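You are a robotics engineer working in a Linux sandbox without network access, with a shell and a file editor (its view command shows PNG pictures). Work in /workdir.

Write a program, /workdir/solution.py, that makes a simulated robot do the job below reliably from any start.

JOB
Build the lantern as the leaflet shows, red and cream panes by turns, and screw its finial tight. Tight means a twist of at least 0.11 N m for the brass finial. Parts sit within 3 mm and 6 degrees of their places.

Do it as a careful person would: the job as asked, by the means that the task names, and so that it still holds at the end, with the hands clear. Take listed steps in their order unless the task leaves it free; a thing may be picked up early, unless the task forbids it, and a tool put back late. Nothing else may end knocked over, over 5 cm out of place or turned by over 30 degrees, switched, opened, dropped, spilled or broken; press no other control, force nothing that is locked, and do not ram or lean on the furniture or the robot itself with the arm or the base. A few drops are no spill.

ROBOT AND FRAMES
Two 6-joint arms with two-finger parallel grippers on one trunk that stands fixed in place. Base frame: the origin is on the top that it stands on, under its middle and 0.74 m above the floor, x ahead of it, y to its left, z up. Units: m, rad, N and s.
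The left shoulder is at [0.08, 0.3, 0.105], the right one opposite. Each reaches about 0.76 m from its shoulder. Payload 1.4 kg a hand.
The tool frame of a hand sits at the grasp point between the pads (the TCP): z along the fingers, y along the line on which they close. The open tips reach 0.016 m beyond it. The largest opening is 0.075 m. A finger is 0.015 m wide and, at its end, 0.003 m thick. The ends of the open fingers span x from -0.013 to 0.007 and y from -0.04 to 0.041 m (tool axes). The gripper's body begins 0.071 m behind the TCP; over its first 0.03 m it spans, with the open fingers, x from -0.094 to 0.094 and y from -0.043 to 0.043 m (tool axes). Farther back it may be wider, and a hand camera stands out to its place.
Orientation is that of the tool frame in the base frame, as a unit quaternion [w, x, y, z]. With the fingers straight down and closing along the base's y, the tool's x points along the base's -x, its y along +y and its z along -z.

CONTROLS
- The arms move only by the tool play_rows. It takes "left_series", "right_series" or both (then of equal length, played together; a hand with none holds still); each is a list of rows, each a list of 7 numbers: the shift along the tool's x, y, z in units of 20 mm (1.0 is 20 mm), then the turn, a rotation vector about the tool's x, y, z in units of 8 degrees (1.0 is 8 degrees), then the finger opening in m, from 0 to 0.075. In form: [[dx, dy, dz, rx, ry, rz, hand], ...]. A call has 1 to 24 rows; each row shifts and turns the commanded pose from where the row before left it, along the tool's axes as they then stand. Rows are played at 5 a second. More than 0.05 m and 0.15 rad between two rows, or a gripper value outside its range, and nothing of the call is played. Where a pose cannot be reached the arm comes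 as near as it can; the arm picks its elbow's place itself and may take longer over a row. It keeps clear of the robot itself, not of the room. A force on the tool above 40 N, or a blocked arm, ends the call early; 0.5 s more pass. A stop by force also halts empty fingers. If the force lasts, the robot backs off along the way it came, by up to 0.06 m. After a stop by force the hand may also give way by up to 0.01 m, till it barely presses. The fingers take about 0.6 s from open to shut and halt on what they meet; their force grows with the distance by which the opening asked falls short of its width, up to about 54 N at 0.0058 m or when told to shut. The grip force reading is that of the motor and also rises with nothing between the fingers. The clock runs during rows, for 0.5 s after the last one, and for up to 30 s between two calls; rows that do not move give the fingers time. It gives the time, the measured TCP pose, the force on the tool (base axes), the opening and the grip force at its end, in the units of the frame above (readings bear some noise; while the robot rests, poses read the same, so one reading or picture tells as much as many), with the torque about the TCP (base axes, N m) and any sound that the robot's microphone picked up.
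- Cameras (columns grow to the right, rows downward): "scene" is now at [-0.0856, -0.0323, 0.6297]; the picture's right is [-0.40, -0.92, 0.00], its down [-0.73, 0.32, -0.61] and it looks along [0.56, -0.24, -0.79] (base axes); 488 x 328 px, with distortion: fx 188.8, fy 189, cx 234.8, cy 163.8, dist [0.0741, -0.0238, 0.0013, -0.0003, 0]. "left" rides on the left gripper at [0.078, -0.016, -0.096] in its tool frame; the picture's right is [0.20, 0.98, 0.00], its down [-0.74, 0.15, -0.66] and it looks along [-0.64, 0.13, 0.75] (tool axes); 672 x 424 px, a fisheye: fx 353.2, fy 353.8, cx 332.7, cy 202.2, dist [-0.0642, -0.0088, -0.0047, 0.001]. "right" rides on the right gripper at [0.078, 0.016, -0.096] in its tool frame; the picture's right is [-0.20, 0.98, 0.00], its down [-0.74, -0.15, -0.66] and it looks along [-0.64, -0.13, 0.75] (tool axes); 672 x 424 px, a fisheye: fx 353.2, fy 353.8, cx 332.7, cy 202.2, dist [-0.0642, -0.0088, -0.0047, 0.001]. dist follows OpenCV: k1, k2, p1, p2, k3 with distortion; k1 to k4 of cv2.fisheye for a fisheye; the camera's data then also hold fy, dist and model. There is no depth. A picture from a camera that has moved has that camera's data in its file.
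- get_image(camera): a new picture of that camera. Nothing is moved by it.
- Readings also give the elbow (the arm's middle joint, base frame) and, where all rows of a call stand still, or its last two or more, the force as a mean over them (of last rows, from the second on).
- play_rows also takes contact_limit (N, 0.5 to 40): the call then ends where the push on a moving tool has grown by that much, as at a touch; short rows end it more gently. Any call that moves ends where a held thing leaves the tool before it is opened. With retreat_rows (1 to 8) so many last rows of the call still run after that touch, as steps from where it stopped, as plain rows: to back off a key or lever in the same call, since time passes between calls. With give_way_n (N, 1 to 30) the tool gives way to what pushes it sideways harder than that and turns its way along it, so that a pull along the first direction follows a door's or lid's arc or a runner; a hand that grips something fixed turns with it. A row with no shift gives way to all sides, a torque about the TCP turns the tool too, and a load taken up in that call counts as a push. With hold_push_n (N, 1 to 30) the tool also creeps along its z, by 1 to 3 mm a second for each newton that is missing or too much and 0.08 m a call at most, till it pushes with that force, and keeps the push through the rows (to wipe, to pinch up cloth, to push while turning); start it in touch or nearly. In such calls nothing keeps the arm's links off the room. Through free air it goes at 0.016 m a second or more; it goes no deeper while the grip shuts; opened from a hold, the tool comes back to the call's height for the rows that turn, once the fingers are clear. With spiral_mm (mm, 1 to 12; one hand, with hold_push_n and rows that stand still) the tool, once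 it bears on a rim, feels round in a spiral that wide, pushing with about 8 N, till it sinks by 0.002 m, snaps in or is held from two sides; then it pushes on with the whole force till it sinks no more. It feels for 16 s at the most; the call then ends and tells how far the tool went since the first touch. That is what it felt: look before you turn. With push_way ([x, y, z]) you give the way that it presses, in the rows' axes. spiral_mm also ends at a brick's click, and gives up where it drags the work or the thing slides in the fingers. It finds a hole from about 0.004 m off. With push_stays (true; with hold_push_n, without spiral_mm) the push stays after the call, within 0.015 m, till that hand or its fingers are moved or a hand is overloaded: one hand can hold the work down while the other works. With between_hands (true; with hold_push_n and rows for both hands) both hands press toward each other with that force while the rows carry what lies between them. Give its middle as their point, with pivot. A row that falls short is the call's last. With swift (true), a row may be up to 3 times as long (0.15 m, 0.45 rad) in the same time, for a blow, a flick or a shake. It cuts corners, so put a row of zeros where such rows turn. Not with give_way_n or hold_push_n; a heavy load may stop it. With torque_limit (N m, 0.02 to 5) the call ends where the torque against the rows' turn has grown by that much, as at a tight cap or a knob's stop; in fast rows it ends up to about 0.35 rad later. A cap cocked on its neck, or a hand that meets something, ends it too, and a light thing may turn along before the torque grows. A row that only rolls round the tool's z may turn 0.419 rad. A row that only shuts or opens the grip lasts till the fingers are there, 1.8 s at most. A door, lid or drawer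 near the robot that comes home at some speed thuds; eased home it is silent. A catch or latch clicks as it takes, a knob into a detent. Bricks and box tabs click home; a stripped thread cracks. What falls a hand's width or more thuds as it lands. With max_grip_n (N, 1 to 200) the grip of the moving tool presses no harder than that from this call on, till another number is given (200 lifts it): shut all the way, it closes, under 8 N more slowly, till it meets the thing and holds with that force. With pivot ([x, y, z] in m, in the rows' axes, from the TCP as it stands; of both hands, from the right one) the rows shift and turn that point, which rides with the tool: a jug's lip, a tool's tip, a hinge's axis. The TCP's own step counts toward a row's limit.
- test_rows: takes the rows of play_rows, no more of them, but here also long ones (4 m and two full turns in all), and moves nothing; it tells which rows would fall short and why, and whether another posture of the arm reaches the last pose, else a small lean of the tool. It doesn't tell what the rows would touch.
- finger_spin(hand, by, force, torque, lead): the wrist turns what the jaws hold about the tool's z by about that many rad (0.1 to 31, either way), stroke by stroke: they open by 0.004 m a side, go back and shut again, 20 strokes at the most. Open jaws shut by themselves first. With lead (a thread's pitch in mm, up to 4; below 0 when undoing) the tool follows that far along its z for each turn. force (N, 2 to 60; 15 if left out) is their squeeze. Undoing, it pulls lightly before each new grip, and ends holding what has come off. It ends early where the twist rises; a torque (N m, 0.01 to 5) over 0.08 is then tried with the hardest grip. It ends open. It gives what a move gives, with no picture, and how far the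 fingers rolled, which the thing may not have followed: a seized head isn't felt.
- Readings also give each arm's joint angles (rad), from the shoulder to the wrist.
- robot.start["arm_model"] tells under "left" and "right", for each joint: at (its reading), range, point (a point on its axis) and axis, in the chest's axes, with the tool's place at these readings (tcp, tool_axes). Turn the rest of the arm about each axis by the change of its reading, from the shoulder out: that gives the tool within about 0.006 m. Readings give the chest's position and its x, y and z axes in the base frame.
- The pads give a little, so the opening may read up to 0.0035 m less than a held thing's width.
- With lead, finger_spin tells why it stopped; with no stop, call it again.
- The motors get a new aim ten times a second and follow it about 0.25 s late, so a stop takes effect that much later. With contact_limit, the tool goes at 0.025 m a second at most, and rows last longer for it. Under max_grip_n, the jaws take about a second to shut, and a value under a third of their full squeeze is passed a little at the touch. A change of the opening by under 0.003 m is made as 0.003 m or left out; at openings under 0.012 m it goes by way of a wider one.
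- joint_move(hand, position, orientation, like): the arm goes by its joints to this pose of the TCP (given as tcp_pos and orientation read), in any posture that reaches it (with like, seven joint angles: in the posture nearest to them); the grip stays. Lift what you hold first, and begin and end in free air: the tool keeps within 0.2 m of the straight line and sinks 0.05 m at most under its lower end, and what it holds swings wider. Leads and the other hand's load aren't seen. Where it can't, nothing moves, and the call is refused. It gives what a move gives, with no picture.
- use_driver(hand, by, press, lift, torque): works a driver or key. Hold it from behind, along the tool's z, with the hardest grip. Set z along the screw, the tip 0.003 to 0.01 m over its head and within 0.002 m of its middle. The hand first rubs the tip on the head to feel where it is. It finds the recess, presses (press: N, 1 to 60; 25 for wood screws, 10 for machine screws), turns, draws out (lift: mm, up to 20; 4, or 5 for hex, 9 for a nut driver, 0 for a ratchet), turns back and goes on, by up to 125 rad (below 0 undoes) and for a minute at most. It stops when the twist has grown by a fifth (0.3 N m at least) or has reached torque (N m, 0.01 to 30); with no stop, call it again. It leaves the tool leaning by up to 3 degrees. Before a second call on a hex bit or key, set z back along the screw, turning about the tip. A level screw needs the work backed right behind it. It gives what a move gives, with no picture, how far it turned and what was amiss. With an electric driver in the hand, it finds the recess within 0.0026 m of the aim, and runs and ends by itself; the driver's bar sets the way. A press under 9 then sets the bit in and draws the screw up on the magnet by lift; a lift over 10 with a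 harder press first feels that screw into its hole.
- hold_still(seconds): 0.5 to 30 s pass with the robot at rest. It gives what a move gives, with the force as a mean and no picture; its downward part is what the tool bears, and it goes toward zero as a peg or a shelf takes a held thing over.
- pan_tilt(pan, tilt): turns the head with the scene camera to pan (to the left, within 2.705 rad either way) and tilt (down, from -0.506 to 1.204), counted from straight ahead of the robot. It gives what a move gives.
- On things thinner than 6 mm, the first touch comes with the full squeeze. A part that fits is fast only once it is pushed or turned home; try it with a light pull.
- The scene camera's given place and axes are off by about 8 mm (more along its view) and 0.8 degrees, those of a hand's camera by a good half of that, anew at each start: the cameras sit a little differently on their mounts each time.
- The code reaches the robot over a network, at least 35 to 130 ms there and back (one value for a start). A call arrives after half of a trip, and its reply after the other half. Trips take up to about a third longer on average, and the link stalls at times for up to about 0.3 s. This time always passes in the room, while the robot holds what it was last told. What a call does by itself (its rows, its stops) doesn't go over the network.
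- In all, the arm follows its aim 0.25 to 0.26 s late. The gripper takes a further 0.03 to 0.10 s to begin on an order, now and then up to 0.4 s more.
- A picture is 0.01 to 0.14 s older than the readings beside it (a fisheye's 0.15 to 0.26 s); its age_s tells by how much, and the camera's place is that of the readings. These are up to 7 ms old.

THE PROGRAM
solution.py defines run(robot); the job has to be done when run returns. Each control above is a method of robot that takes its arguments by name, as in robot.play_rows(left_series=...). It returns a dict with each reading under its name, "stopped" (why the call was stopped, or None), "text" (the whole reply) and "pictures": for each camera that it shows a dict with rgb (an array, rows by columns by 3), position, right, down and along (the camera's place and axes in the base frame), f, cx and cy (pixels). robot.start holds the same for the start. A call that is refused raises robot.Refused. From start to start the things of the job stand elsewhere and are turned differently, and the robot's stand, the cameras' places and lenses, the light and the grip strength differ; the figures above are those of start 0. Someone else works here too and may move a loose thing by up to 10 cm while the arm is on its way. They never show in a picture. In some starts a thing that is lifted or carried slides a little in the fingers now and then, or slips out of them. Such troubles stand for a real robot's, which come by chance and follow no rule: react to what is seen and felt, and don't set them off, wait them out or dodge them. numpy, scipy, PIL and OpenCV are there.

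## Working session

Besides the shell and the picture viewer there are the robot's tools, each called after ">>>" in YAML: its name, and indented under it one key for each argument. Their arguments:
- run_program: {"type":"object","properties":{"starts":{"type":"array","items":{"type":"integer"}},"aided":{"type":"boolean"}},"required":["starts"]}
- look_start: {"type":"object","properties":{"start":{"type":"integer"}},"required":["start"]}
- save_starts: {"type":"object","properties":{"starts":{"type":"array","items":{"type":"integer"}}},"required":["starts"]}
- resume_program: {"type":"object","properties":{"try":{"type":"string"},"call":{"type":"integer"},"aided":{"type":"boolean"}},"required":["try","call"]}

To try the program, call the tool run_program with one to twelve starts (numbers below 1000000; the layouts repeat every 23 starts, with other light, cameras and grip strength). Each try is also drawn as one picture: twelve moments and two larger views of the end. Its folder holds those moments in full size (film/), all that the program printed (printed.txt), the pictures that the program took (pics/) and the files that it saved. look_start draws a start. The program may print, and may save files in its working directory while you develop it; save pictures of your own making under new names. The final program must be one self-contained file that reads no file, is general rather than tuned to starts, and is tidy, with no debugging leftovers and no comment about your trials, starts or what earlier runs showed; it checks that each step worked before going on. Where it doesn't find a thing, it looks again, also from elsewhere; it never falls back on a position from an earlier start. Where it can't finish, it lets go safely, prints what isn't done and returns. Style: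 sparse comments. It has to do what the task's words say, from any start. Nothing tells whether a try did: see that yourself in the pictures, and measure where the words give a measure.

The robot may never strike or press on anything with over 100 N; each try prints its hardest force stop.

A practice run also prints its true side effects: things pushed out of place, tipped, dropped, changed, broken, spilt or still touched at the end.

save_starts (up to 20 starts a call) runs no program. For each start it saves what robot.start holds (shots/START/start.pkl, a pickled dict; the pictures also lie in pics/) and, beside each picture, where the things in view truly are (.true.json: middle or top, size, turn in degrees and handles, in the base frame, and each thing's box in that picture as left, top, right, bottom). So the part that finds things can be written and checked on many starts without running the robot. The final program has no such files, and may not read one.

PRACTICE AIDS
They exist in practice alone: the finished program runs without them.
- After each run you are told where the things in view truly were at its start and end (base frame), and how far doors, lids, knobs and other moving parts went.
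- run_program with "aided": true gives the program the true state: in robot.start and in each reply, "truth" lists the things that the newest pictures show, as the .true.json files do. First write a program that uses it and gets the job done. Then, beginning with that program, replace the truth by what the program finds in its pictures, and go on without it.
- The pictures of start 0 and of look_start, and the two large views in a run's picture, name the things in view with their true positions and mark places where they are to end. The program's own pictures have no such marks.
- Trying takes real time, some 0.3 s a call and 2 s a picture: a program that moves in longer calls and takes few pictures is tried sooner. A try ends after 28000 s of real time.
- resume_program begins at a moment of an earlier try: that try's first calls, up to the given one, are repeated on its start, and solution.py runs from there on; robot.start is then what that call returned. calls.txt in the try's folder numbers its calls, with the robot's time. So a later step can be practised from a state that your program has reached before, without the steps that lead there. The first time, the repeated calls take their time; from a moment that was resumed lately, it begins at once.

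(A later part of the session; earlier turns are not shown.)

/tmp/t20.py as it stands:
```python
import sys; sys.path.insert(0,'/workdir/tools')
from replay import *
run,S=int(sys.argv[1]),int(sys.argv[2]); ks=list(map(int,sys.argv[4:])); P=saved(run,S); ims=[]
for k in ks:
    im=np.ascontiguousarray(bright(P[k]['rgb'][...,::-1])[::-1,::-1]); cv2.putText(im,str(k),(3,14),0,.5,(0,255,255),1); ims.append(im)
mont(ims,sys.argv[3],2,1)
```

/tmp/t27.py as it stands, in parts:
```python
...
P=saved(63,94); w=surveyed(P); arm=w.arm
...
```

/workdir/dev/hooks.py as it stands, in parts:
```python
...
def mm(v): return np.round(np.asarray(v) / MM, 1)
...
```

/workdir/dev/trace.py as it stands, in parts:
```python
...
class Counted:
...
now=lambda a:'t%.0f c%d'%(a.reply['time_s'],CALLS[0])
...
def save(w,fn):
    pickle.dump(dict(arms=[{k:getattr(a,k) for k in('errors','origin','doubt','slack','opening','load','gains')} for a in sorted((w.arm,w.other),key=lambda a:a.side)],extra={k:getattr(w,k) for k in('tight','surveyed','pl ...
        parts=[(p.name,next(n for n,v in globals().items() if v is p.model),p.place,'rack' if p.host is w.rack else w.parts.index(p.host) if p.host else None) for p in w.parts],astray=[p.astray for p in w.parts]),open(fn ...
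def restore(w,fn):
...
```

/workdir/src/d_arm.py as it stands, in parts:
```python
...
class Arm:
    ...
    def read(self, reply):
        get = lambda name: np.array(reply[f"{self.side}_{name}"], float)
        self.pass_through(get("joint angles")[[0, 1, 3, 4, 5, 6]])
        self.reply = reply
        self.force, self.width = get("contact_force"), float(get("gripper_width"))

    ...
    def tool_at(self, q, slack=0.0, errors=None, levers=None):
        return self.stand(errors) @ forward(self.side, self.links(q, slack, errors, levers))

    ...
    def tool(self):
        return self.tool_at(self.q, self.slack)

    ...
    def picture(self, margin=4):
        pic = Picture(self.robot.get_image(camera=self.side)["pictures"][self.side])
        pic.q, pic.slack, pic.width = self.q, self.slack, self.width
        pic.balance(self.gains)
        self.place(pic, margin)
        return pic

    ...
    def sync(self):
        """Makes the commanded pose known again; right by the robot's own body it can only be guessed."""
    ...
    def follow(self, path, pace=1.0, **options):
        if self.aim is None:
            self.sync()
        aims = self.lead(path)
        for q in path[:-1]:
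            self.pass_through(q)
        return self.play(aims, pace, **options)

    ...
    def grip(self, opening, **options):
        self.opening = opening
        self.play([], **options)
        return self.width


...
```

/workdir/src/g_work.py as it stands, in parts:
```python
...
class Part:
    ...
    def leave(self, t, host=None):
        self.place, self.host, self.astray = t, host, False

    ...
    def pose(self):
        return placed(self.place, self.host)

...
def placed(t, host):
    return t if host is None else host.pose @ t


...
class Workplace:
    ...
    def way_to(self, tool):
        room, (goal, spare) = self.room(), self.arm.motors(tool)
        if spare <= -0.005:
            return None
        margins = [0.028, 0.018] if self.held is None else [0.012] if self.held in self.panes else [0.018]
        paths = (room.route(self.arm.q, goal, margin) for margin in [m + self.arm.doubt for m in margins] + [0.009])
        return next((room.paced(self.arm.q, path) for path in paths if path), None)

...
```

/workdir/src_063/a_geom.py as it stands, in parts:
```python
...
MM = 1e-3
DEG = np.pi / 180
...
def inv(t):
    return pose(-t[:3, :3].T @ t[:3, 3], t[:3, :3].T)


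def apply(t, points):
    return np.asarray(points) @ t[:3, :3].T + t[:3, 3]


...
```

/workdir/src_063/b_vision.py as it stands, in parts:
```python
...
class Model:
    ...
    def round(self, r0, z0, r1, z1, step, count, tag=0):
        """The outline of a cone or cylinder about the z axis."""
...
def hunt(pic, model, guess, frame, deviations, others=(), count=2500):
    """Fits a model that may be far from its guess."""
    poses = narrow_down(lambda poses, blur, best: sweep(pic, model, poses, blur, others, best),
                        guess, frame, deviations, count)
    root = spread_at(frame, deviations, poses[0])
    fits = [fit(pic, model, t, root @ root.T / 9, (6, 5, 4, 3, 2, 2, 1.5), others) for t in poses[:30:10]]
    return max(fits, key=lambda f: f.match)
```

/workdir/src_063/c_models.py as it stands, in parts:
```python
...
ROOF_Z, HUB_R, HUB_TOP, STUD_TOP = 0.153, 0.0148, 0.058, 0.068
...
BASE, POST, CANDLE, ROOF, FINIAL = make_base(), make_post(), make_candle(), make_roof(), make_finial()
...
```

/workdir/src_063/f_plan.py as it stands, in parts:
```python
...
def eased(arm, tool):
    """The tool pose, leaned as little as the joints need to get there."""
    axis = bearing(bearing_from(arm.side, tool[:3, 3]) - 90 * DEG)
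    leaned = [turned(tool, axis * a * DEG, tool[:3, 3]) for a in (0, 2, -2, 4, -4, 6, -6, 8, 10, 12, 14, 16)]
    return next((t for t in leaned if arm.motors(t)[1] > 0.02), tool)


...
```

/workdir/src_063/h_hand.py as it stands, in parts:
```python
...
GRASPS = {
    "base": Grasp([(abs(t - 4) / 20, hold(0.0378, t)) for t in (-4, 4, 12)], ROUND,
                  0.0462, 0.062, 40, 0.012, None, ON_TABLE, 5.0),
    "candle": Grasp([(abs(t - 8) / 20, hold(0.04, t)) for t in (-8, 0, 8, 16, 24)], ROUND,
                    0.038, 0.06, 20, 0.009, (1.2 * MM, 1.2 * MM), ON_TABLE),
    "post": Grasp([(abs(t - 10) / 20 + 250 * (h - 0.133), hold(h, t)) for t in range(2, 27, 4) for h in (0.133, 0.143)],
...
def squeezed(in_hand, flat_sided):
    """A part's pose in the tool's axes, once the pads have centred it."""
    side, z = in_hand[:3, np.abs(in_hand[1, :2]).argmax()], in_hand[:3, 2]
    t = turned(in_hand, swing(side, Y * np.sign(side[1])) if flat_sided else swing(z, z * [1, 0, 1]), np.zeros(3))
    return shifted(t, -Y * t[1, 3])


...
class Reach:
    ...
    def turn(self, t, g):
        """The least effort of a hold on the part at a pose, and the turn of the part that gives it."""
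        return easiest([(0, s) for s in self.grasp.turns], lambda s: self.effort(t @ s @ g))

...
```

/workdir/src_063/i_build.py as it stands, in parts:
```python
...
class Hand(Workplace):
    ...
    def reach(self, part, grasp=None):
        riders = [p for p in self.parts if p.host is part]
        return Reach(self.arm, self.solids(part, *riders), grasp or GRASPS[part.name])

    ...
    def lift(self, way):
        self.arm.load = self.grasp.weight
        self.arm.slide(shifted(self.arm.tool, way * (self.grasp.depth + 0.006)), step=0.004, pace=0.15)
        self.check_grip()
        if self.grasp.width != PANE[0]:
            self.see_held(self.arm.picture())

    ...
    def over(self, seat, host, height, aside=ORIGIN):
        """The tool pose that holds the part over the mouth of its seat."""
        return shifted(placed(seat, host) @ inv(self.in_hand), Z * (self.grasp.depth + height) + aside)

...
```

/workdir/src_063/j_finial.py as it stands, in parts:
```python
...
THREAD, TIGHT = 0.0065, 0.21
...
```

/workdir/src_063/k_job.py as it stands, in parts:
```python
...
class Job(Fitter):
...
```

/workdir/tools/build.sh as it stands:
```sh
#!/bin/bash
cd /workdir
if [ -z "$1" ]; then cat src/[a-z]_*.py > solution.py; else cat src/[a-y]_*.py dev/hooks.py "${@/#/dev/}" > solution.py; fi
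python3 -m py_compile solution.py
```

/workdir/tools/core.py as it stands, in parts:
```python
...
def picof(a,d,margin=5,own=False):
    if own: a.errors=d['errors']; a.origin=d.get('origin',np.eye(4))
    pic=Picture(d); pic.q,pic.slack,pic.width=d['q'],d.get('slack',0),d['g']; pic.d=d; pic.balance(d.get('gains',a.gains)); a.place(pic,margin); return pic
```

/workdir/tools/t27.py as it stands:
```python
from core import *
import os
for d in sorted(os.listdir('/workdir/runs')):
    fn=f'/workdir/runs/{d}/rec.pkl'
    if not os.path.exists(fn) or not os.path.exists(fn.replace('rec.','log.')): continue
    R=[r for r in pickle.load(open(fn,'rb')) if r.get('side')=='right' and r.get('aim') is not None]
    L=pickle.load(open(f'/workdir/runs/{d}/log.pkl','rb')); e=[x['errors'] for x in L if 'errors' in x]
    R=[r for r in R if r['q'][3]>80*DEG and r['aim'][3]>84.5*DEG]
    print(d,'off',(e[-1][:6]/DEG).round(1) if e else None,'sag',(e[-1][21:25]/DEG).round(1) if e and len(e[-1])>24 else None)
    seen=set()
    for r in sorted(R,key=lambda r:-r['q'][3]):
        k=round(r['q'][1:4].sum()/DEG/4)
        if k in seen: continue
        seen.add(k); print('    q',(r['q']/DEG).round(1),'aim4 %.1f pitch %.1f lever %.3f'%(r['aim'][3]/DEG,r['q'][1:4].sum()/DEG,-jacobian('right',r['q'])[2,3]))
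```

```bash
cd /workdir; cat src/c_models.py; ls runs/063_start94/pics | tail -150 | grep png | tr '\n' ' '
```

```text
# ---------------------------------------------------------------- the parts

BASE_R, SOCKET_R, SOCKET_TOP, FLOOR, RING_TOP = 0.0919, 0.072, 0.031, 0.019, 0.028
SLOT_R, SLOT_FLOOR = SOCKET_R * np.cos(30 * DEG), 0.018
POST_LENGTH, CANDLE_TOP, FINIAL_R = 0.146, 0.0455, 0.0125
ROOF_Z, HUB_R, HUB_TOP, STUD_TOP = 0.153, 0.0148, 0.058, 0.068
PANE = np.array([0.005, 0.052, 0.132])


def socket_place(k):
    return flat(0, 0, k * 60 * DEG) @ pose((SOCKET_R, 0, FLOOR))


def slot_place(k):
    """x points outwards, through the pane."""
    return flat(0, 0, (k * 60 + 30) * DEG) @ pose((SLOT_R, 0, SLOT_FLOOR))


def corners(r, count):
    return np.array([r * bearing(2 * np.pi * k / count)[:2] for k in range(count)])


def hexagon_balls(r, z, radius):
    c = np.c_[corners(r, 6), np.full(6, z)]
    return np.vstack([strung(c[k - 1], c[k], 2 + int(r / 0.012), radius)[1:] for k in range(6)])


def make_base():
    m = Model()
    m.balls = np.vstack([hexagon_balls(BASE_R - 0.003, 0.004, 0.004), hexagon_balls(0.079, 0.022, 0.007)])
    m.tinted = m.balls[:, :3]
    m.circle((0, 0, RING_TOP), 0.0192, TO_BRASS, 36)
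    m.circle((0, 0, RING_TOP), 0.0231, -TO_BRASS, 36)
    m.prism((0, 0), BASE_R, 0, BASE_R, 0.007, 6)
    m.prism((0, 0), 0.086, 0, 0.086, FLOOR, 6)
    for k in range(6):
        c = socket_place(k)[:3, 3] * [1, 1, 0]
        m.circle(c + SOCKET_TOP * Z, 0.0040, BRIGHTER, 12)
        m.circle(c + SOCKET_TOP * Z, 0.009, ANY, 14)
        m.prism(c, 0.009, 0, 0.009, SOCKET_TOP)
        t = slot_place(k)
        top = SOCKET_TOP - SLOT_FLOOR - 0.0002
        for s in (-1, 1):
            ends = np.array([[0, -0.025, top], [0, 0.025, top]])
            m.line(*apply(t, ends + X * s * 0.003), t[:3, 0] * s, BRIGHTER, 7)
            m.line(*apply(t, ends + X * s * 0.00625), t[:3, 0] * s, ANY, 6)
            m.box((s * 0.0046 - 0.0016, -0.027, 0), (s * 0.0046 + 0.0016, 0.027, top), t)
        a, b = bearing(k * 60 * DEG), bearing((k + 1) * 60 * DEG)
        for r, z, step in ((BASE_R, 0.0008, GREENER), (BASE_R, 0.007, ANY), (0.0865, FLOOR, ANY)):
            m.line(a * r + z * Z, b * r + z * Z, t[:3, 0] - (z < 0.001) * Z, step, 8)
    return m


# A finger in the tool's axes: z, then the x of its slanted edge and its thickness.
FINGER = np.array([[0.016, -0.005, 0.0027], [0.007, -0.0115, 0.0047], [-0.0105, -0.028, 0.008],
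                   [-0.023, -0.040, 0.013], [-0.036, -0.062, 0.019], [-0.056, -0.094, 0.027],
                   [-0.066, -0.094, 0.027]])
FINGER_BACK = 0.007


def finger_corners(opening, s):
    return np.array([[[x, s * (opening / 2 + y), z] for x in (FINGER_BACK, edge) for y in (0, thick)]
                     for z, edge, thick in FINGER])


def blind_out_hand(pic, tool, opening, margin, fingers=(-1, 1)):
    """Marks the pixels that the hand itself covers."""
    parts = [np.array([[x, y, -0.06] for x in np.linspace(-0.094, 0.012, 6) for y in np.linspace(-0.07, 0.07, 9)]
                      + [[0.012, y, -0.1] for y in np.linspace(-0.07, 0.07, 9)])]
    for s in fingers:
        c = finger_corners(opening, s)
        parts += [np.vstack(pair) for pair in zip(c, c[1:])]
    pic.blind = np.zeros_like(pic.blind)
    for points in parts:
        cv2.fillConvexPoly(pic.blind, cv2.convexHull(np.rint(pic.project(apply(tool, points))).astype(np.int32)), 1)
    pic.blind = cv2.dilate(pic.blind, cv2.getStructuringElement(cv2.MORPH_ELLIPSE, (2 * margin + 1,) * 2))


def between_fingers(pic):
    """The picture as it shows a held part, which stands in front of the far finger."""
    view = copy.copy(pic)
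    blind_out_hand(view, pic.tool, pic.width, 3, (1,))
    return view


def blind_out(pic, balls, margin=3):
    uv = pic.project(balls[:, :3])
    reach = pic.f[0] * balls[:, 3] / np.linalg.norm(balls[:, :3] - pic.pose[:3, 3], axis=1) + margin
    points = (uv[:, None] + reach[:, None, None] * corners(1.0, 8)).reshape(-1, 2)
    cv2.fillConvexPoly(pic.blind, cv2.convexHull(np.rint(points).astype(np.int32)), 1)


def make_fingers(opening):
    m = Model()
    for s in (-1, 1):
        c = finger_corners(opening, s)
        for i, count in ((0, 5), (1, 8), (2, 5), (3, 5)):
            m.line(c[i, 1], c[i + 1, 1], s * Y, ANY, count)
        m.line(c[0, 0], c[0, 1], Z, ANY, 3)
        for i, count in ((0, 4), (1, 8)):
            m.line(c[i, 2], c[i + 1, 2], -s * Y, ANY, count)
    return m


def make_post():
    m = Model()
    half = [(1.75, 0), (3.85, 4), (3.85, 12), (6.3, 12)]
    m.lathe(half + [(r, 146 - z) for r, z in half[::-1]], BLUER + 0.3 * GREENER, 0.005)
    for end, s, tag in ((0.0, 1, 0), (POST_LENGTH, -1, HEAD)):
        m.circle((0, 0, end + s * 0.0174), 0.00645, -TO_BRASS, 20, tag, -s * Z)
        m.circle((0, 0, end + s * 0.02075), 0.00645, -TO_BRASS, 20, tag, s * Z)
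    m.balls = np.vstack([strung(0.018 * Z, 0.128 * Z, 14, 0.0065), strung(0.004 * Z, 0.142 * Z, 24, 0.004)])
    m.tinted = spaced(0 * Z, POST_LENGTH * Z, 30)
    return m


def make_pane(to_silk=None, proud=0.0):
    m = Model()
    x, y, z, frame, rail = PANE[0] / 2, PANE[1] / 2, PANE[2], 0.004, 0.015
    m.box((-x, -y, 0), (x, y, z))
    for s, w in itertools.product((-1, 1), repeat=2):
        end = z * (w > 0)
        m.crease((s * x, w * y, 0), (s * x, w * y, z), s * X, w * Y, GREENER, 16)
        m.crease((s * x, -y, end), (s * x, y, end), s * X, w * Z, GREENER, 10)
        m.crease((-x, s * y, end), (x, s * y, end), s * Y, w * Z, GREENER, 4)
        if to_silk is not None:
            face, inner, end = s * (x + proud), y - frame, z - frame if w > 0 else rail
            m.line((face, w * inner, rail), (face, w * inner, z - frame), -w * Y, to_silk, 16, SILK)
            m.line((face, -inner, end), (face, inner, end), -w * Z, to_silk, 10, SILK)
    m.balls = np.vstack([strung((0, w, x), (0, w, z - x), 13, x) for w in np.linspace(x - y, y - x, 6)])
    m.tinted = m.balls[(np.abs(m.balls[:, 1]) > y - frame) | (m.balls[:, 2] < rail) | (m.balls[:, 2] > z - frame), :3]
    return m


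def make_candle():
    m = Model("white")
    m.lathe([(19, 0), (19, CANDLE_TOP / MM)], ANY, 0.005)
    m.circle((0, 0, CANDLE_TOP), 0.019, -Z, 36)
    m.round(0.0043, 0.0523, 0.001, 0.066, BLUER, 4)
    m.rim(0.0043, 0.0523, (1, -0.4), (1, 0.25), BLUER, 12)
    m.prism((0, 0), 0.0035, CANDLE_TOP, 0.002, 0.066, 6)
    m.balls = np.vstack([strung((*p, 0.002), (*p, CANDLE_TOP - 0.002), 4, 0.002) for p in corners(0.017, 12)]
                        + [[0, 0, 0.06, 0.006]])
    m.tinted = m.balls[:-1, :3]
    return m


def make_roof():
    m = Model()
    under, eave = 0.013, 0.017
    ribs = [(0.024, 0.037), (0.0483, 0.0259), (0.085, 0.0187)]
    m.prism((0, 0), BASE_R, under, BASE_R, eave, 6)
    m.prism((0, 0), BASE_R - 0.001, eave, 0.0483, 0.025, 6)
    m.prism((0, 0), 0.0483, 0.025, 0.024, 0.036, 6)
    m.prism((0, 0), HUB_R, under, HUB_R, HUB_TOP, 16)
    m.prism((0, 0), 0.0017, HUB_TOP, 0.0017, STUD_TOP, 6)
    m.circle((0, 0, HUB_TOP), HUB_R, ANY, 28)
    m.circle((0, 0, 0.0361), HUB_R, BRIGHTER, 20)
    m.round(HUB_R, 0.0361, HUB_R, HUB_TOP, BRIGHTER, 5)
    m.round(0.0021, HUB_TOP, 0.0021, STUD_TOP, -TO_BRASS, 4)
    for k in range(6):
        a, b, out = bearing(k * 60 * DEG), bearing((k + 1) * 60 * DEG), bearing((k * 60 + 30) * DEG)
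        for (r0, z0), (r1, z1) in zip(ribs, ribs[1:]):
            m.rod(a * r0 + z0 * Z, a * r1 + z1 * Z, 0.00086, -TO_BRASS, 6)
        m.crease(a * BASE_R + eave * Z, b * BASE_R + eave * Z, out, Z + 0.2 * out, GREENER, 12)
        m.crease(a * BASE_R + under * Z, b * BASE_R + under * Z, out, -Z, GREENER, 12)
        m.prism(a * SOCKET_R, 0.009, 0, 0.009, under, 6)
        m.box((-0.005, -0.03, 0), (0.005, 0.03, under), shifted(slot_place(k), -Z * SLOT_FLOOR))
    m.balls = np.vstack([hexagon_balls(BASE_R - 0.002, 0.015, 0.003), hexagon_balls(SOCKET_R + 0.002, 0.007, 0.007),
                         hexagon_balls(0.05, 0.02, 0.007), hexagon_balls(0.025, 0.025, 0.012)])
    m.tinted = m.balls[:, :3]
    return m


def make_finial():
    m = Model("brass")
    profile = [(12.7, 0), (12.7, 12), (9, 12), (11.6, 17.5), (11.9, 20.5), (6, 27.5), (7.2, 31.2), (0.5, 41.5)]
    m.lathe(profile, BLUER, 0.003)
    m.circle((0, 0, 0), 0.0031, BRIGHTER, 10)
    m.balls = np.array([(*p, 0.002, 0.002) for p in corners(0.0107, 10)] + [(0, 0, 0.02, 0.012), (0, 0, 0.035, 0.006)])
    m.tinted = np.vstack([m.balls[:10, :3], spaced(0.01 * Z, 0.038 * Z, 10)])
    return m


def make_rack(half, stock):
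    m = Model()
    for model, t in stock:
        m.include(model, t)
    m.box(np.multiply(half, [-1, -1, 0]), half)
    return m


def make_pane_rack(stock):
    m = make_rack((0.128, 0.036, 0.015), stock)
    for t in PANE_PLACES:
        if all(length(gap(t, taken)[:3]) > 0.01 for _, taken in stock):
            mouth = t[:3, 3] + 0.012 * Z
            for s in (-1, 1):
                side, end = mouth + s * 0.0027 * X, mouth + s * 0.0274 * Y
                m.line(side - 0.027 * Y, side + 0.027 * Y, s * X, BRIGHTER, 8)
                m.line(end - 0.0018 * X, end + 0.0018 * X, s * Y, BRIGHTER, 4)
    return m


BASE, POST, CANDLE, ROOF, FINIAL = make_base(), make_post(), make_candle(), make_roof(), make_finial()
RED, CREAM, ANY_PANE = make_pane(REDDER, 0.0004), make_pane(GREENER), make_pane()
POST_PLACES = [pose((x, y, 0.002)) for x in (-0.023, 0.023) for y in (-0.046, 0, 0.046)]
PANE_PLACES = [pose(((k - 2.5) * 0.045, 0, 0.003)) for k in range(6)]
POST_RACK = make_rack((0.039, 0.065, 0.014), [(POST, t) for t in POST_PLACES])
PANE_RACK = make_pane_rack([(ANY_PANE, t) for t in PANE_PLACES])
714_right.png 717_right.png 728_right.png 746_right.png 747_right.png 751_left.png 754_left.png 756_left.png 758_left.png 764_left.png 770_left.png 774_right.png 780_right.png 783_right.png 786_right.png 797_right.png 802_right.png 805_right.png 813_right.png 815_right.png 817_right.png 819_right.png 822_right.png 825_right.png 827_right.png 829_right.png 831_right.png 833_right.png 837_right.png 842_right.png 845_right.png 848_right.png 860_right.png 866_right.png 869_right.png 877_right.png 879_right.png 881_right.png 884_right.png 887_right.png 889_right.png 891_right.png 893_right.png 895_right.png 897_right.png 902_right.png 904_right.png 906_right.png 908_right.png 912_right.png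 915_right.png 917_right.png 919_right.png 921_right.png 923_right.png 927_right.png 929_right.png 931_right.png 933_right.png 936_right.png 939_right.png 941_right.png 943_right.png 945_right.png 947_right.png 952_right.png 954_right.png 956_right.png 958_right.png 961_right.png 964_right.png 966_right.png 968_right.png 970_right.png 972_right.png 
```

```bash
cd /workdir; cat dev/trace.py dev/fin.py dev/p2.py; echo ------; cat dev/p24.py; echo -----; cat tools/st.py
```

```text
import traceback
OUT=open('trace.txt','w')
def say(*a): print(*a,file=OUT); OUT.flush()
CALLS=[0]
class Counted:
    def __init__(s,r): s.r=r; s.start=r.start; s.Refused=r.Refused
    def __getattr__(s,n):
        f=getattr(s.r,n)
        def g(**k):
            o=f(**k); CALLS[0]+=1; return o
        return g
MID={'base':.016,'candle':.032,'post':.073,'pane':.066,'roof':.034,'finial':.0205}
def truth_of(a,name,near,within=.06):
    c=[t for t in (getattr(a,'truth',None) or []) if t['name'].endswith(name) and length(np.array(t['centre'])-near)<within]
    return min(c,key=lambda t:length(np.array(t['centre'])-near)) if c else None
def tcheck(w,part,t):
    p=apply(t,Z*MID[part.name]); u=truth_of(w.arm,part.name,p)
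    if not u: return 'no truth'
    return 'true-est %s tilt %s/%.1f'%(mm(np.array(u['centre'])-p-OFF[0]),u['tilt'],lean(t)/DEG)
OFF=[np.zeros(3)]
LAST=[None]
_fit2=fit
def fit(*a,**k):
    LAST[0]=_fit2(*a,**k); return LAST[0]
def wrap_method(cls,name,before=None,after=None):
    f=getattr(cls,name)
    def g(self,*a,**k):
        b=before(self,*a,**k) if before else None
        try: r=f(self,*a,**k)
        except Trouble as e:
            if after:
                try: after(self,b,e,*a,**k)
                except Exception: pass
            raise
        if after: after(self,b,r,*a,**k)
        return r
    setattr(cls,name,g)
lf=lambda:'%.2f/%d'%(LAST[0].match,LAST[0].seen)
now=lambda a:'t%.0f c%d'%(a.reply['time_s'],CALLS[0])
def _take(w,part,g,grasp):
    NAME[0]='take '+part.name; say('TAKE',part.name,mm(part.pose[:2,3]),'tilt %d h %.3f w %.0f lean %.0f'%(round(np.arccos(np.clip(-g[2,2],-1,1))/DEG*np.sign(-g[2,0] or 1)),g[2,3],grasp.width/MM,lean(part.pose)/DEG),now(w.arm))
wrap_method(Hand,'take',_take,lambda w,b,r,*a:say('  taken',r or '',w.arm.width,w.arm.reply['right_grip_force']))
wrap_method(Hand,'see',lambda w,p,s:p.pose,lambda w,b,r,p,s:p.host is None and say('  see',len(LOG)-1,six(gap(b,LAST[0].pose)),lf(),tcheck(w,p,LAST[0].pose)))
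def _sl(w,b,r,pic):
    u=truth_of(w.arm,'lantern base',w.base.pose[:3,3],.2)
    d=np.array(u['centre'])-apply(w.base.pose,Z*.016) if u else None
    if u and length(d)<.008: OFF[0]=d
    say('  lantern',pic.index,six(gap(b,LAST[0].pose)),lf(),'true-est',mm(d) if u else None)
wrap_method(Hand,'see_lantern',lambda w,p:w.base.pose,_sl)
wrap_method(Hand,'see_held',lambda w,p,*a:w.in_hand,lambda w,b,r,pic,*a:say('  held',pic.index,'slid %.1f'%(r/MM),six(gap(np.eye(4),w.in_hand@inv(b))),lf(),'used' if b is not w.in_hand else 'kept',tcheck(w,w.held,pic.tool@w.in_hand)))
def wrap_fn(name,after):
    f=globals()[name]
    def g(*a,**k):
        r=f(*a,**k); after(r,*a,**k); return r
    globals()[name]=g
wrap_fn('foot_shift',lambda r,pic,t:say('   foot',pic.index,None if r is None else mm(r)))
wrap_fn('pane_has_slid',lambda r,pic,t:r and say('!  SLID',pic.index))
wrap_method(Hand,'square',lambda w:say('! square',now(w.arm)),lambda w,b,r:say('  squared',r or '',six(gap(np.eye(4),w.in_hand@w.planned_hold)),now(w.arm)))
wrap_method(Hand,'see_rack',lambda w,p:w.rack.pose,lambda w,b,r,pic:say('  rack',pic.index,six(gap(b,LAST[0].pose)),lf()))
CUR={}
def _put(w,seat,host): NAME[0]='put '+w.held.name; CUR.update(w=w,seat=seat,part=w.held,host=host); say(' PUT',now(w.arm))
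wrap_method(Hand,'put',_put,lambda w,b,r,seat,host:say('  DONE',r or '',tcheck(w,CUR['part'],placed(seat,host))))
def _steer(a,b,r,tip,goal,*x,**k):
    if not r: say('  steer failed',mm(goal-apply(a.tool,tip)),(a.q/DEG).round(),now(a))
wrap_method(Arm,'steer',None,_steer)
def _rel(a,tip):
    w=CUR['w']; c=unit(a.tool[:3,1]*[1,1,0]); return mm(np.array([c,np.cross(Z,c),Z])@(apply(a.tool,tip)-(placed(CUR['seat'],CUR['host']))[:3,3]))
def _lower(a,b,r,tip,h):
    if b is not None: say('  lower',b,'->',_rel(a,tip),r,'F',a.force[2],now(a))
wrap_method(Arm,'lower',lambda a,tip,h:_rel(a,tip) if NAME[0].startswith('put') else None,_lower)
def save(w,fn):
    pickle.dump(dict(arms=[{k:getattr(a,k) for k in('errors','origin','doubt','slack','opening','load','gains')} for a in sorted((w.arm,w.other),key=lambda a:a.side)],extra={k:getattr(w,k) for k in('tight','surveyed','planned_hold','unsure')},grasp=next(((n,k) for n in GRASPS for k,g in enumerate([GRASPS[n]]+MAKESHIFTS.get(n,[])) if g is w.grasp),None),zz={},racks=(w.rack.place,w.post_rack.place),errors=w.arm.errors,slack=w.arm.slack,opening=w.arm.opening,fixed=w.fixed,off=OFF[0],held=w.parts.index(w.held) if w.held else None,in_hand=w.in_hand,
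        parts=[(p.name,next(n for n,v in globals().items() if v is p.model),p.place,'rack' if p.host is w.rack else w.parts.index(p.host) if p.host else None) for p in w.parts],astray=[p.astray for p in w.parts]),open(fn,'wb'))
def restore(w,fn):
    d=pickle.load(open(fn,'rb')); w.arm.errors,w.arm.slack,w.arm.opening,w.fixed,OFF[0],w.in_hand=d['errors'],d['slack'],d['opening'],d['fixed'],d['off'],d['in_hand']
    w.arm.doubt=0.0; w.surveyed=True; w.__dict__.update(d.get('extra',{}))
    if 'arms' in d:
        for a,v in zip((w.other,w.arm),d['arms']): a.__dict__.update(v)
    else: w.fixed=w.fixed[:-1]
    w.parts=[Part(n,globals()[m],t) for n,m,t,h in d['parts']]
    for p,(n,m,t,h),a in zip(w.parts,d['parts'],d['astray']): p.host=None if h is None else w.rack if h=='rack' else w.parts[h]; p.astray=a
    w.rack.place,w.post_rack.place=d['racks']
    if d.get('grasp'): n,k=d['grasp']; w.grasp=([GRASPS[n]]+MAKESHIFTS.get(n,[]))[k]
    one=lambda n:[p for p in w.parts if p.name==n]
    w.base,w.roof,w.candle,w.finial=(one(n)[0] for n in('base','roof','candle','finial')); w.posts,w.panes=one('post'),one('pane')
    w.held=None if d['held'] is None else w.parts[d['held']]; CALLS[0]=int(fn.split('_c')[-1].split('.')[0])
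wrap_method(Hand,'see_roof',None,lambda w,b,r,pic:say('  roof',pic.index,six(gap(pose(Z*ROOF_Z),same_turn(w.roof.place,np.eye(4)))),lf()))
wrap_method(Fitter,'see_finial',None,lambda w,b,r:say('  gap',r if isinstance(r,Exception) else mm(r),lf(),ftruth(w),now(w.arm)))
wrap_method(Fitter,'stroke',None,lambda w,b,r,*a:r and say('  stroke',a,r,now(w.arm)))

def _mark(name):
    def before(w,*a,**k):
        NAME[0]=name
        if w.surveyed and w.arm.side=='right': save(w,'state_c%d.pkl'%CALLS[0])
        if name!='install': say('*',name,now(w.arm))
    return before
for _n in('survey','install','draw_base_near','straighten_panes','steady_roof','fetch','screw_finial','regain','stand_down'): wrap_method(Job,_n,_mark(_n) if _n!='fetch' else (lambda w,p,t:p.name=='finial' and _mark('fetch')(w)))
def _why(w,b,r,*a):
    if isinstance(r,Exception): say('!',repr(r),now(w.arm),'<',' '.join('%s:%d'%(f.name,f.lineno) for f in traceback.extract_tb(r.__traceback__)[1:] if f.name!='g'))
wrap_method(Job,'work',None,_why); wrap_method(Job,'regain',None,_why)
wrap_method(Job,'locate',lambda w,p,*a:p.pose,lambda w,b,r,p,*a:say('  locate',p.name,r or '',six(gap(b,p.pose)),p.host and p.host.name,tcheck(w,p,p.pose)))
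def _slants(w,b,r):
    out=[]; T=[t for d in LOG[-5:] for t in d['truth'] or []]; bs=[t for t in T if t['name']=='lantern base']
    if bs:
        B=same_turn(flat(*bs[0]['centre'][:2],bs[0]['yaw']*DEG),w.base.pose)
        for pane in w.panes:
            u=[(x,t['tilt']) for t in T if t['name'].endswith('silk pane') for x in [apply(inv(B@pane.place),t['centre'])] if length(x-Z*.065)<.009]
            out.append(int(np.sign(u[-1][0][0])*u[-1][1]) if u else None)
    say('! slants',len(LOG)-5,r if isinstance(r,Exception) else np.array(r)/DEG,'true',out)
wrap_method(Job,'slants',None,_slants)

wrap_method(Hand,'set_down',lambda w,t:(NAME.__setitem__(0,'set '+w.held.name),say(' SET',mm(t[:3,3]),'lean %.0f yaw %.0f'%(lean(t)/DEG,heading(t[:3,0] if lean(t)<1 else t[:3,2])/DEG),now(w.arm)),w.held)[2],lambda w,b,r,t:say('  set',r or '',tcheck(w,b,b.pose),now(w.arm)))
wrap_fn('refine',lambda f,pics,model,t,o:f[0]>.35 and say('   refine',len(pics),mm(apply(t,model.middle)),'->',mm(apply(f[1],model.middle)),'lean %.1f %.2f'%(lean(f[1])/DEG,f[0])))
wrap_fn('knocked',lambda r,pics,t,o:r is None or say('! not straight',mm(t[:3,3]),r[:2,2].round(2),pics[0].index))
wrap_method(Job,'scour',lambda w,p,pics:say('  scour',p.name,pics[0].index,pics[-1].index))
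wrap_method(Hand,'learn_left_arm',lambda w,*a:(NAME.__setitem__(0,'left'),say(' LEARN',now(w.arm))),lambda w,b,r,*a:say('  learnt',r if isinstance(r,Exception) else '',(w.other.errors[:6]/DEG).round(1),six(gap(np.eye(4),w.other.origin)),now(w.other)))
def _pass(w,t,tool): NAME[0]='pass'; say(' PASS',mm(t[:3,3]),'lean %.0f'%(lean(t)/DEG),'R',(w.arm.motors(t@inv(w.in_hand))[0]/DEG).round(),'L',(w.other.motors(tool)[0]/DEG).round(),now(w.arm)); return w.held
wrap_method(Hand,'pass_to_left',_pass,lambda w,b,r,t,tool:say('  passed',r or '',six(gap(t,b.pose)),tcheck(w,b,b.pose),'left',w.other.width,six(gap(tool,w.other.tool)),now(w.arm)))
def ftruth(w):
    u=[t for t in w.arm.truth or [] if t['name']=='brass finial']; r=[t for t in w.arm.truth or [] if t['name']=='lantern roof']
    return [(t['centre'],t['yaw'],t['tilt']) for t in u+r]
def rd(w,tag,top):
    a=w.arm; t=a.tool@w.in_hand
    lag=(a.aim-a.q-a.friction(a.q)[0])/DEG if a.aim is not None else np.zeros(6)
    say(tag,mm(t[:3,3]-top),'lean %.1f yaw %.1f'%(lean(t)/DEG,wrap(heading(a.tool[:3,2])-bearing_from('right',top))/DEG),'lag',lag.round(1),'F',a.force,'T',a.torque,a.width,now(a),a.reply['stopped'] or '')
def offs(robot):
    T=scene(robot) or []; b=[t for t in T if t['name']=='lantern base']
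    if not b: return 'no base'
    b=b[0]; B=flat(*b['centre'][:2],b['yaw']*DEG); out=['base %s %s'%(b['centre'][:2],b['yaw'])]
    for t in T:
        for n,pl,h in(('post',socket_place,.073),('pane',slot_place,.066)):
            if t['name'].endswith(n) and 'model' not in t['name']:
                d=[apply(inv(B@pl(k)),t['centre'])-Z*h for k in range(6)]; k=np.argmin([length(x) for x in d]); out.append('%s%d %s %s'%(n[:2],k,(d[k]/MM).round().astype(int),t['tilt']))
        if t['name']=='lantern roof': out.append('roof %s yaw %.0f tilt %s'%((apply(inv(B),t['centre'])/MM).round(),wrap((t['yaw']-b['yaw'])*DEG,60*DEG)/DEG,t['tilt']))
    return ' | '.join(out)
def pinch(w,k,roll,back=0,depth=.010):
    return w.roof.pose@spin(30+60*k)@pose((BASE_R*np.cos(30*DEG)+.016-depth+back,0,.016),hand_axes(np.pi,90*DEG))@spin(roll)
def probe(robot):
    robot=Counted(robot); w=Job(robot); NAME[0]='survey'
    try:
        w.persevere(); w.stand_down(); w.report(); say(offs(robot))
    except Exception as e:
        print('ERROR',NAME[0],repr(e)); say(traceback.format_exc()); scene(robot); w.arm.picture()
    print(now(w.arm))
------
def probe(robot):
    robot=Counted(robot); w=Job(robot); restore(w,'/workdir/runs/057_start48/state_c369.pkl')
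    L=pickle.load(open('/workdir/runs/057_start48/log.pkl','rb')); w.arm.gains=[d for d in L if 'gains' in d][-1]['gains']; del L
    class Enough(BaseException): pass
    _i=w.install
    def install(part,seat):
        _i(part,seat); raise Enough()
    w.install=install; w.rise=w.regain
    w.next_of=lambda parts,seat:w.held or next(p for p in parts if p.host is None)
    _f=w.fill; w.fill=lambda parts,seats:_f(parts,seats)
    try: w.persevere(3)
    except Enough: pass
    except Exception as e:
        print('ERROR',NAME[0],repr(e)); say(traceback.format_exc()); w.arm.picture()
    say(offs(robot)); print(now(w.arm))
-----
from core import *
class FakeRobot:
    Refused=KeyError
    start={s+k:v for s in('left','right') for k,v in {'_joint angles':[0,.4,0,1.3,1.3,1.5,0],'_contact_force':[0]*3,'_torque':[0]*3,'_gripper_width':.075}.items()}
def state(fn):
    d=pickle.load(open(fn,'rb')); w=Job(FakeRobot()); w.__dict__.update(d.get('extra',{}))
    w.fixed,w.in_hand=d['fixed'],d['in_hand']
    w.other.q=w.other.motors(reaching('left',.24,40,.225,0,19))[0]
    for a,v in zip((w.other,w.arm),d['arms']): a.__dict__.update(v)
    w.parts=[Part(n,globals()[m],t) for n,m,t,h in d['parts']]
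    for p,(n,m,t,h) in zip(w.parts,d['parts']): p.host=None if h is None else w.rack if h=='rack' else w.parts[h]
    if 'racks' in d: w.rack.place,w.post_rack.place=d['racks']
    one=lambda n:[p for p in w.parts if p.name==n]
    w.base,w.roof,w.candle,w.finial=(one(n)[0] for n in('base','roof','candle','finial')); w.posts,w.panes=one('post'),one('pane')
    w.held=None if d['held'] is None else w.parts[d['held']]; return w
```

```bash
cd /workdir; python3 /tmp/t20.py 63 94 /tmp/v1.png 802 805 866 869; python3 /tmp/t27.py
```

```text
0.4806763285024155 [ 0.3057 -0.1915  0.0018]
802 match 0.75 finial [ 0.423  -0.2278  0.0122] lean 89.8 in hand: foot [12.6847  1.1565 13.045 ] z12 [1.9031 1.1819 7.7765] z20 [-5.7338  1.1999  4.0447]
805 match 0.69 finial [ 0.4247 -0.228   0.02  ] lean 89.6 in hand: foot [13.4327  1.0236 12.3192] z12 [2.6729 1.0181 7.0063] z20 [-4.9486  1.0142  3.243 ]
866 match 0.71 finial [ 0.4227 -0.2282  0.0122] lean 89.1 in hand: foot [11.7412  0.9535 13.961 ] z12 [1.0791 1.0836 8.4561] z20 [-6.4731  1.1757  4.5568]
869 match 0.66 finial [ 0.4237 -0.2293  0.0191] lean 92.3 in hand: foot [11.7017  1.1727 12.9051] z12 [0.7588 1.0689 7.9814] z20 [-6.9924  0.9954  4.4938]
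planned [[11.7725  0.     14.6427]
 [ 0.987   0.      9.3822]
 [-6.6527  0.      5.6561]]
[ 0.4274 -0.2453  0.0254] [-7.7 39.7 84.  73.4 68.7 62.1] clear 6.3 low 6.3 leeway 0.23
[ 0.4277 -0.2454  0.0265] [-7.7 39.6 83.9 73.5 68.7 62.1] clear 7.3 low 7.3 leeway 0.23
[ 0.4276 -0.2453  0.0334] [-7.7 39.1 83.1 74.9 68.7 62.1] clear 14.3 low 14.3 leeway 0.21
[ 0.4276 -0.2453  0.0374] [-7.7 38.8 82.7 75.6 68.7 62.1] clear 18.3 low 18.3 leeway 0.19
[ 0.4283 -0.245   0.038 ] [-7.6 38.7 82.6 75.5 68.8 62. ] clear 18.9 low 18.9 leeway 0.19
[ 0.4334 -0.2445  0.0546] [-7.2 36.4 81.6 75.5 69.1 59.9] clear 28.1 low 35.1 leeway 0.20
[ 0.4405 -0.243   0.0811] [-6.5 32.7 80.  75.3 69.7 56.8] clear 18.2 low 61.0 leeway 0.20
[ 0.444  -0.2419  0.0988] [-6.  30.4 79.  75.1 70.  54.7] clear 31.8 low 78.4 leeway 0.20
[ 0.4454 -0.2413  0.1072] [-5.8 29.2 78.5 75.  70.2 53.8] clear 33.6 low 86.7 leeway 0.20
[ 0.4451 -0.2409  0.1073] [-5.7 29.1 78.6 74.9 70.3 53.7] clear 33.2 low 86.7 leeway 0.20
[ 0.4437 -0.2368  0.1349] [-4.8 24.6 78.5 74.3 70.7 50.6] clear 27.2 low 113.7 leeway 0.21
[ 0.4408 -0.2331  0.1576] [-4.  20.7 78.6 73.6 71.1 48. ] clear 28.5 low 135.7 leeway 0.23
[ 0.4362 -0.2292  0.1812] [-3.1 16.7 78.6 73.  71.5 45.2] clear 32.3 low 158.8 leeway 0.24
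[ 0.4354 -0.2287  0.1848] [-3.  16.1 78.6 72.9 71.6 44.8] clear 34.6 low 162.3 leeway 0.24
[ 0.4345 -0.2283  0.1847] [-2.9 16.  78.7 73.  71.7 44.7] clear 33.6 low 162.2 leeway 0.24
[ 0.4189 -0.2195  0.2012] [-1.2 11.8 80.  73.3 71.9 40.7] clear 22.0 low 178.4 leeway 0.23
[ 0.4076 -0.2142  0.2112] [-0.   9.  80.9 73.6 72.2 37.9] clear 20.0 low 188.2 leeway 0.23
[ 0.3971 -0.2098  0.2199] [ 1.   6.5 81.8 73.9 72.4 35.5] clear 26.7 low 196.7 leeway 0.22
[ 0.3826 -0.2045  0.2308] [ 2.4  3.1 82.9 74.3 72.7 32.2] clear 36.2 low 207.4 leeway 0.22
[ 0.3765 -0.2025  0.2351] [ 3.   1.7 83.3 74.4 72.8 30.8] clear 39.1 low 211.7 leeway 0.21
[ 0.3763 -0.2022  0.2351] [ 3.1  1.6 83.4 74.3 72.9 30.7] clear 39.0 low 211.7 leeway 0.22
[ 0.3622 -0.1996  0.2482] [ 4.8 -3.2 85.3 73.3 74.2 26.5] clear 28.8 low 224.7 leeway 0.23
[ 0.3515 -0.1981  0.2574] [ 6.1 -6.8 86.7 72.4 75.2 23.4] clear 28.1 low 233.9 leeway 0.25
[ 0.341  -0.1972  0.2659] [  7.4 -10.2  88.1  71.5  76.2  20.4] clear 27.4 low 242.6 leeway 0.27
[ 0.3308 -0.1968  0.2738] [  8.7 -13.6  89.5  70.7  77.1  17.4] clear 29.8 low 250.8 leeway 0.28
[ 0.3197 -0.1969  0.2821] [ 10.  -17.3  90.9  69.8  78.1  14.2] clear 38.4 low 259.4 leeway 0.30
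[ 0.3197 -0.1969  0.2821] [ 10.  -17.3  90.9  69.8  78.1  14.2] clear 38.4 low 259.4 leeway 0.30
```

View /tmp/v1.png

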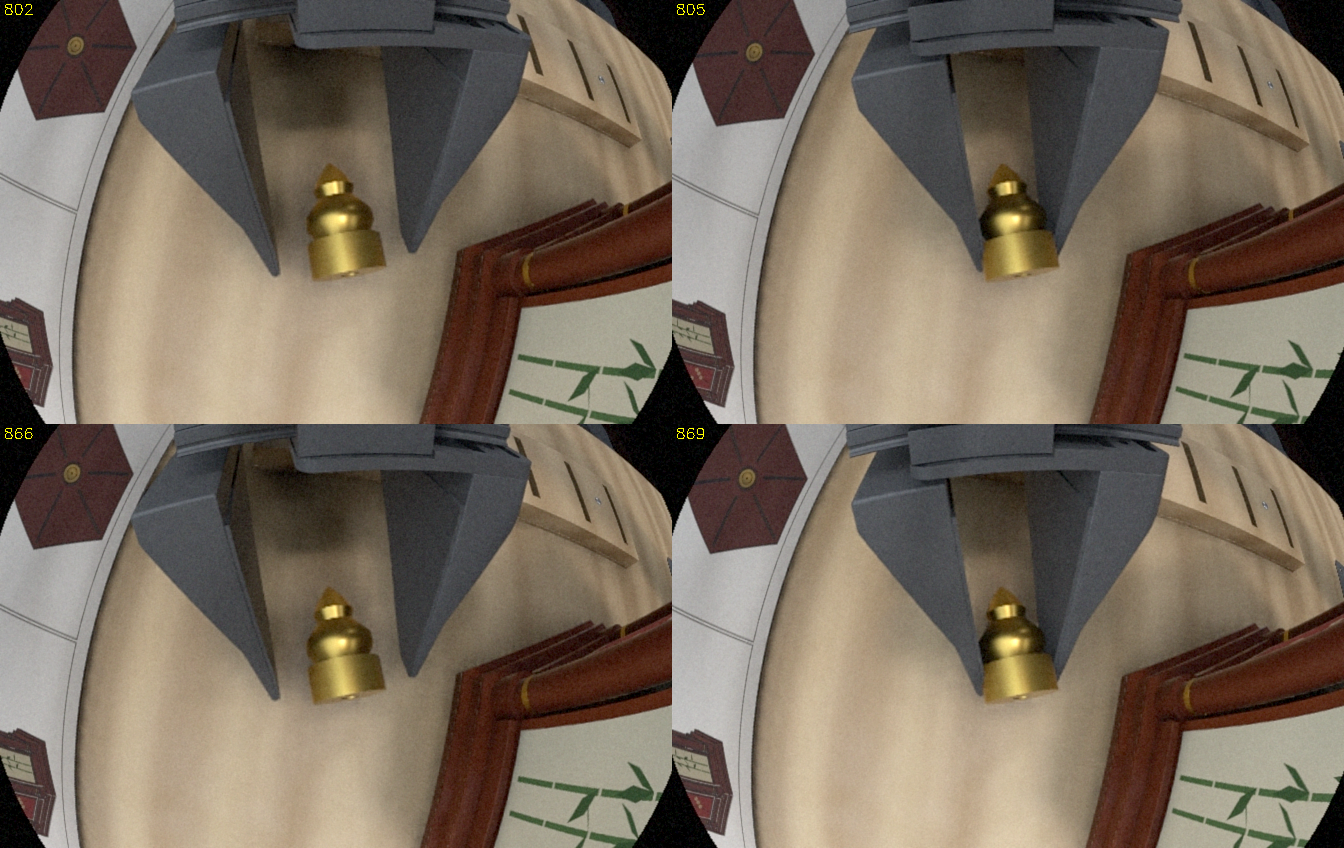

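```bash
cd /workdir; cat > /tmp/t28.py <<'EOF'
import sys; sys.path.insert(0,'/tmp')
from t27 import *
import pickle
src=open('/workdir/dev/trace.py').read()
i=src.index('def save(w,fn)'); j=src.index('def restore(w,fn)')
OFF=[np.zeros(3)]
exec(src[i:j])
pic=picof(arm,P[802],4); g=pic.tool@inv(g0)
f=hunt(pic,FINIAL,g,pic.tool,np.r_[4*MM,3*MM,4*MM,3*DEG,5*DEG,3*DEG])
w.finial.leave(f.pose); w.held=None; arm.opening=.048; w.other.opening=0; arm.slack=P[802]['slack']
save(w,'/workdir/dev/s94_c747.pkl')
print(w.finial.pose, P[802]['q']/DEG)
EOF
python3 /tmp/t28.py | tail -8
cat > dev/p25.py <<'EOF'
def probe(robot):
    robot=Counted(robot); w=Job(robot); restore(w,'/workdir/dev/s94_c747.pkl'); arm=w.arm
    w.left_holds=w.roof; w.grasp=grasp=GRASPS['finial']; part=w.finial
    def fin(tag):
        arm.picture(); u=[t for t in arm.truth or [] if t['name']=='brass finial']
        print(tag,now(arm),'w',arm.width,arm.reply['right_grip_force'],'tool',mm(arm.tool[:3,3]),'F',arm.force,[(t['centre'],mm(apply(inv(arm.tool),t['centre'])),t['yaw'],t['tilt']) for t in u])
    fin('start'); arm.sync()
    print(arm.grip(0,max_grip_n=grasp.force,rest=6)); fin('gripped')
    w.held,w.in_hand=part,squeezed(inv(arm.tool)@part.pose,False); w.lift(Z); fin('lifted')
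    seat=pose(Z*(HUB_TOP+THREAD)); turn=w.reach(part,grasp).turn(placed(seat,w.roof),inv(w.in_hand))[1]
    steps=w.way_to(eased(arm,w.over(seat@turn,w.roof,.005,.008*Z)))
    for q in steps[:12]: print(mm(arm.tool_at(q)[:3,3]),(q/DEG).round(1))
    ok=arm.follow(steps); print(ok, arm.reply['text']); fin('after')
EOF
tools/build.sh trace.py fin.py p25.py
```

```text
869 match 0.66 finial [ 0.4237 -0.2293  0.0191] lean 92.3 in hand: foot [11.7017  1.1727 12.9051] z12 [0.7588 1.0689 7.9814] z20 [-6.9924  0.9954  4.4938]
planned [[11.7725  0.     14.6427]
 [ 0.987   0.      9.3822]
 [-6.6527  0.      5.6561]]
[[-0.0007  0.95    0.3122  0.423 ]
 [-0.0037  0.3122 -0.95   -0.2278]
 [-1.     -0.0018  0.0033  0.0122]
 [ 0.      0.      0.      1.    ]] [-7.2426 39.8609 85.0927 71.4957 69.1975 61.4055]
```

>>> resume_program:
  try: "063_start94"
  call: 747
  aided: true

```text
start 94: the program ran to its end; ended at 1177 s after 9 calls; force stops 0; side effects: ln roof is still touched; picture: runs/065_start94/film.png
truly, at the start (base frame, m): lantern base middle [0.409, -0.203, 0.016], turned 83.0 degrees; electric candle middle [0.261, -0.203, 0.033], turned -155.0 degrees; lantern post middle [0.207, 0.069, 0.075], turned -90.0 degrees; red silk pane middle [0.227, -0.382, 0.069], turned -90.0 degrees; lantern post middle [0.207, 0.023, 0.075], turned -90.0 degrees; cream silk pane middle [0.362, -0.382, 0.069], turned -90.0 degrees; lantern post middle [0.207, -0.023, 0.075], turned -90.0 degrees; red silk pane middle [0.272, -0.382, 0.069], turned -90.0 degrees; lantern post middle [0.253, 0.069, 0.075], turned -90.0 degrees; cream silk pane middle [0.407, -0.382, 0.069], turned -90.0 degrees; lantern post middle [0.253, 0.023, 0.075], turned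 -90.0 degrees; red silk pane middle [0.317, -0.382, 0.069], turned -90.0 degrees; lantern post middle [0.253, -0.023, 0.075], turned -90.0 degrees; cream silk pane middle [0.452, -0.382, 0.069], turned -90.0 degrees; lantern roof middle [0.399, 0.027, 0.034], turned -99.0 degrees; model leg middle [0.367, 0.348, 0.033], turned -90.0 degrees
truly, at the end (base frame, m): lantern base middle [0.292, -0.2, 0.016], turned 84.0 degrees; lantern post middle [0.234, -0.158, 0.092], turned -141.0 degrees; red silk pane middle [0.231, -0.194, 0.084], turned 84.0 degrees; lantern post middle [0.301, -0.129, 0.092], turned -112.0 degrees; cream silk pane middle [0.255, -0.25, 0.084], turned -37.0 degrees; lantern post middle [0.358, -0.171, 0.092], turned -126.0 degrees; lantern post middle [0.226, -0.229, 0.092], turned -127.0 degrees; cream silk pane middle [0.267, -0.144, 0.084], turned 24.0 degrees; lantern post middle [0.351, -0.243, 0.092], turned -141.0 degrees; cream silk pane middle [0.354, -0.208, 0.084], turned 83.0 degrees; lantern roof middle [0.294, -0.201, 0.188], turned -96.0 degrees; brass finial middle [0.432, -0.244, 0.012], turned -163.0 degrees; lantern leaflet middle [0.62, -0.177, 0.133], turned -90.0 degrees; model table middle [0.25, 0.168, 0.012], turned -90.0 degrees; model cushion middle [0.345, 0.168, 0.007], turned -90.0 degrees; model cushion middle [0.415, 0.168, 0.007], turned -90.0 degrees
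start t1160 c748 w 0.0475 0.1 tool [ 427.8 -245.    18.6] F [-1.7  0.7  0.7] [([0.417, -0.258, 0.012], array([-11.1, -14.2,   2.1]), -163.0, 90)]
0.0235
gripped t1164 c751 w 0.0235 26.6 tool [ 428.2 -245.    18.4] F [-1.1 -0.3 -0.4] [([0.417, -0.258, 0.012], array([-10.9, -14.6,   2.1]), -162.0, 90)]
lifted t1167 c754 w 0.0235 25.8 tool [ 429.  -246.2   25.3] F [-0.5  0.  -2.1] [([0.417, -0.258, 0.018], array([-10. , -14.9,   3.5]), -162.0, 90)]
[ 429.2 -246.8   26.3] [-7.6 39.9 83.2 73.7 69.3 61.5]
[ 429.1 -246.7   33.2] [-7.6 39.4 82.4 75.1 69.3 61.5]
[ 429.1 -246.6   37.2] [-7.6 39.1 81.9 75.8 69.3 61.5]
[ 429.8 -246.4   37.8] [-7.5 39.  81.8 75.7 69.4 61.4]
[ 435.9 -247.7   53.4] [-7.2 36.7 80.9 75.3 70.2 59.3]
[ 444.7 -249.    78.5] [-6.6 33.  79.3 74.6 71.5 56. ]
[ 449.9 -249.8   96.7] [-6.2 30.5 78.2 74.1 72.4 53.8]
[ 455.1 -250.7  120.3] [-5.7 27.4 76.8 73.5 73.6 51. ]
[ 454.9 -250.3  120.4] [-5.6 27.3 76.9 73.4 73.7 50.9]
[ 447.  -241.4  146.3] [-3.3 22.3 77.3 73.  75.4 44.6]
[ 440.3 -235.5  164.4] [-1.6 18.8 77.6 72.7 76.6 40.2]
[ 432.4 -229.8  183.4] [ 0.1 15.  78.  72.3 78.  35.4]
False time_s: 1177.2
left_tcp_pos: [0.2544, -0.123, 0.1795]
left_orientation: [-0.152, 0.131, -0.68, 0.706]
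left_contact_force: [0.5, -0.3, 0.6]
left_torque: [-0.06, 0.0, -0.02]
left_gripper_width: 0.0047
left_grip_force: 55.2
left_joint angles: [0.979, 0.188, 0.0, 2.499, -1.161, 1.382, 1.557]
left_elbow: [0.099, 0.2421, 0.364]
right_tcp_pos: [0.4401, -0.2554, 0.1025]
right_orientation: [-0.064, 0.488, 0.86, 0.14]
right_contact_force: [-1.0, -0.4, -1.2]
right_torque: [0.06, 0.03, -0.03]
right_gripper_width: 0.0
right_grip_force: 35.5
right_joint angles: [-0.105, 0.51, 0.0, 1.347, 1.29, 1.262, 0.927]
right_elbow: [0.2079, -0.3148, 0.3349]
right joints allow a turn about the tool's z of: [1.047, -3.142]
chest position: [-0.0001, 0.0003, 0.105]
chest axes: [[1.0, 0.0, 0.0], [0.0, 1.0, 0.0], [0.0, 0.0, 1.0]]
head pan, tilt: [-0.173, 0.866]
stopped in row 9 (right hand): the held thing left the tool; the commanded pose is now the measured one
after t1177 c756 w 0.0 35.5 tool [ 454.2 -248.6  109.1] F [-1.  -0.4 -1.2] [([0.432, -0.244, 0.012], array([ -7.3, -41.2,  90.5]), -163.0, 90)]
```

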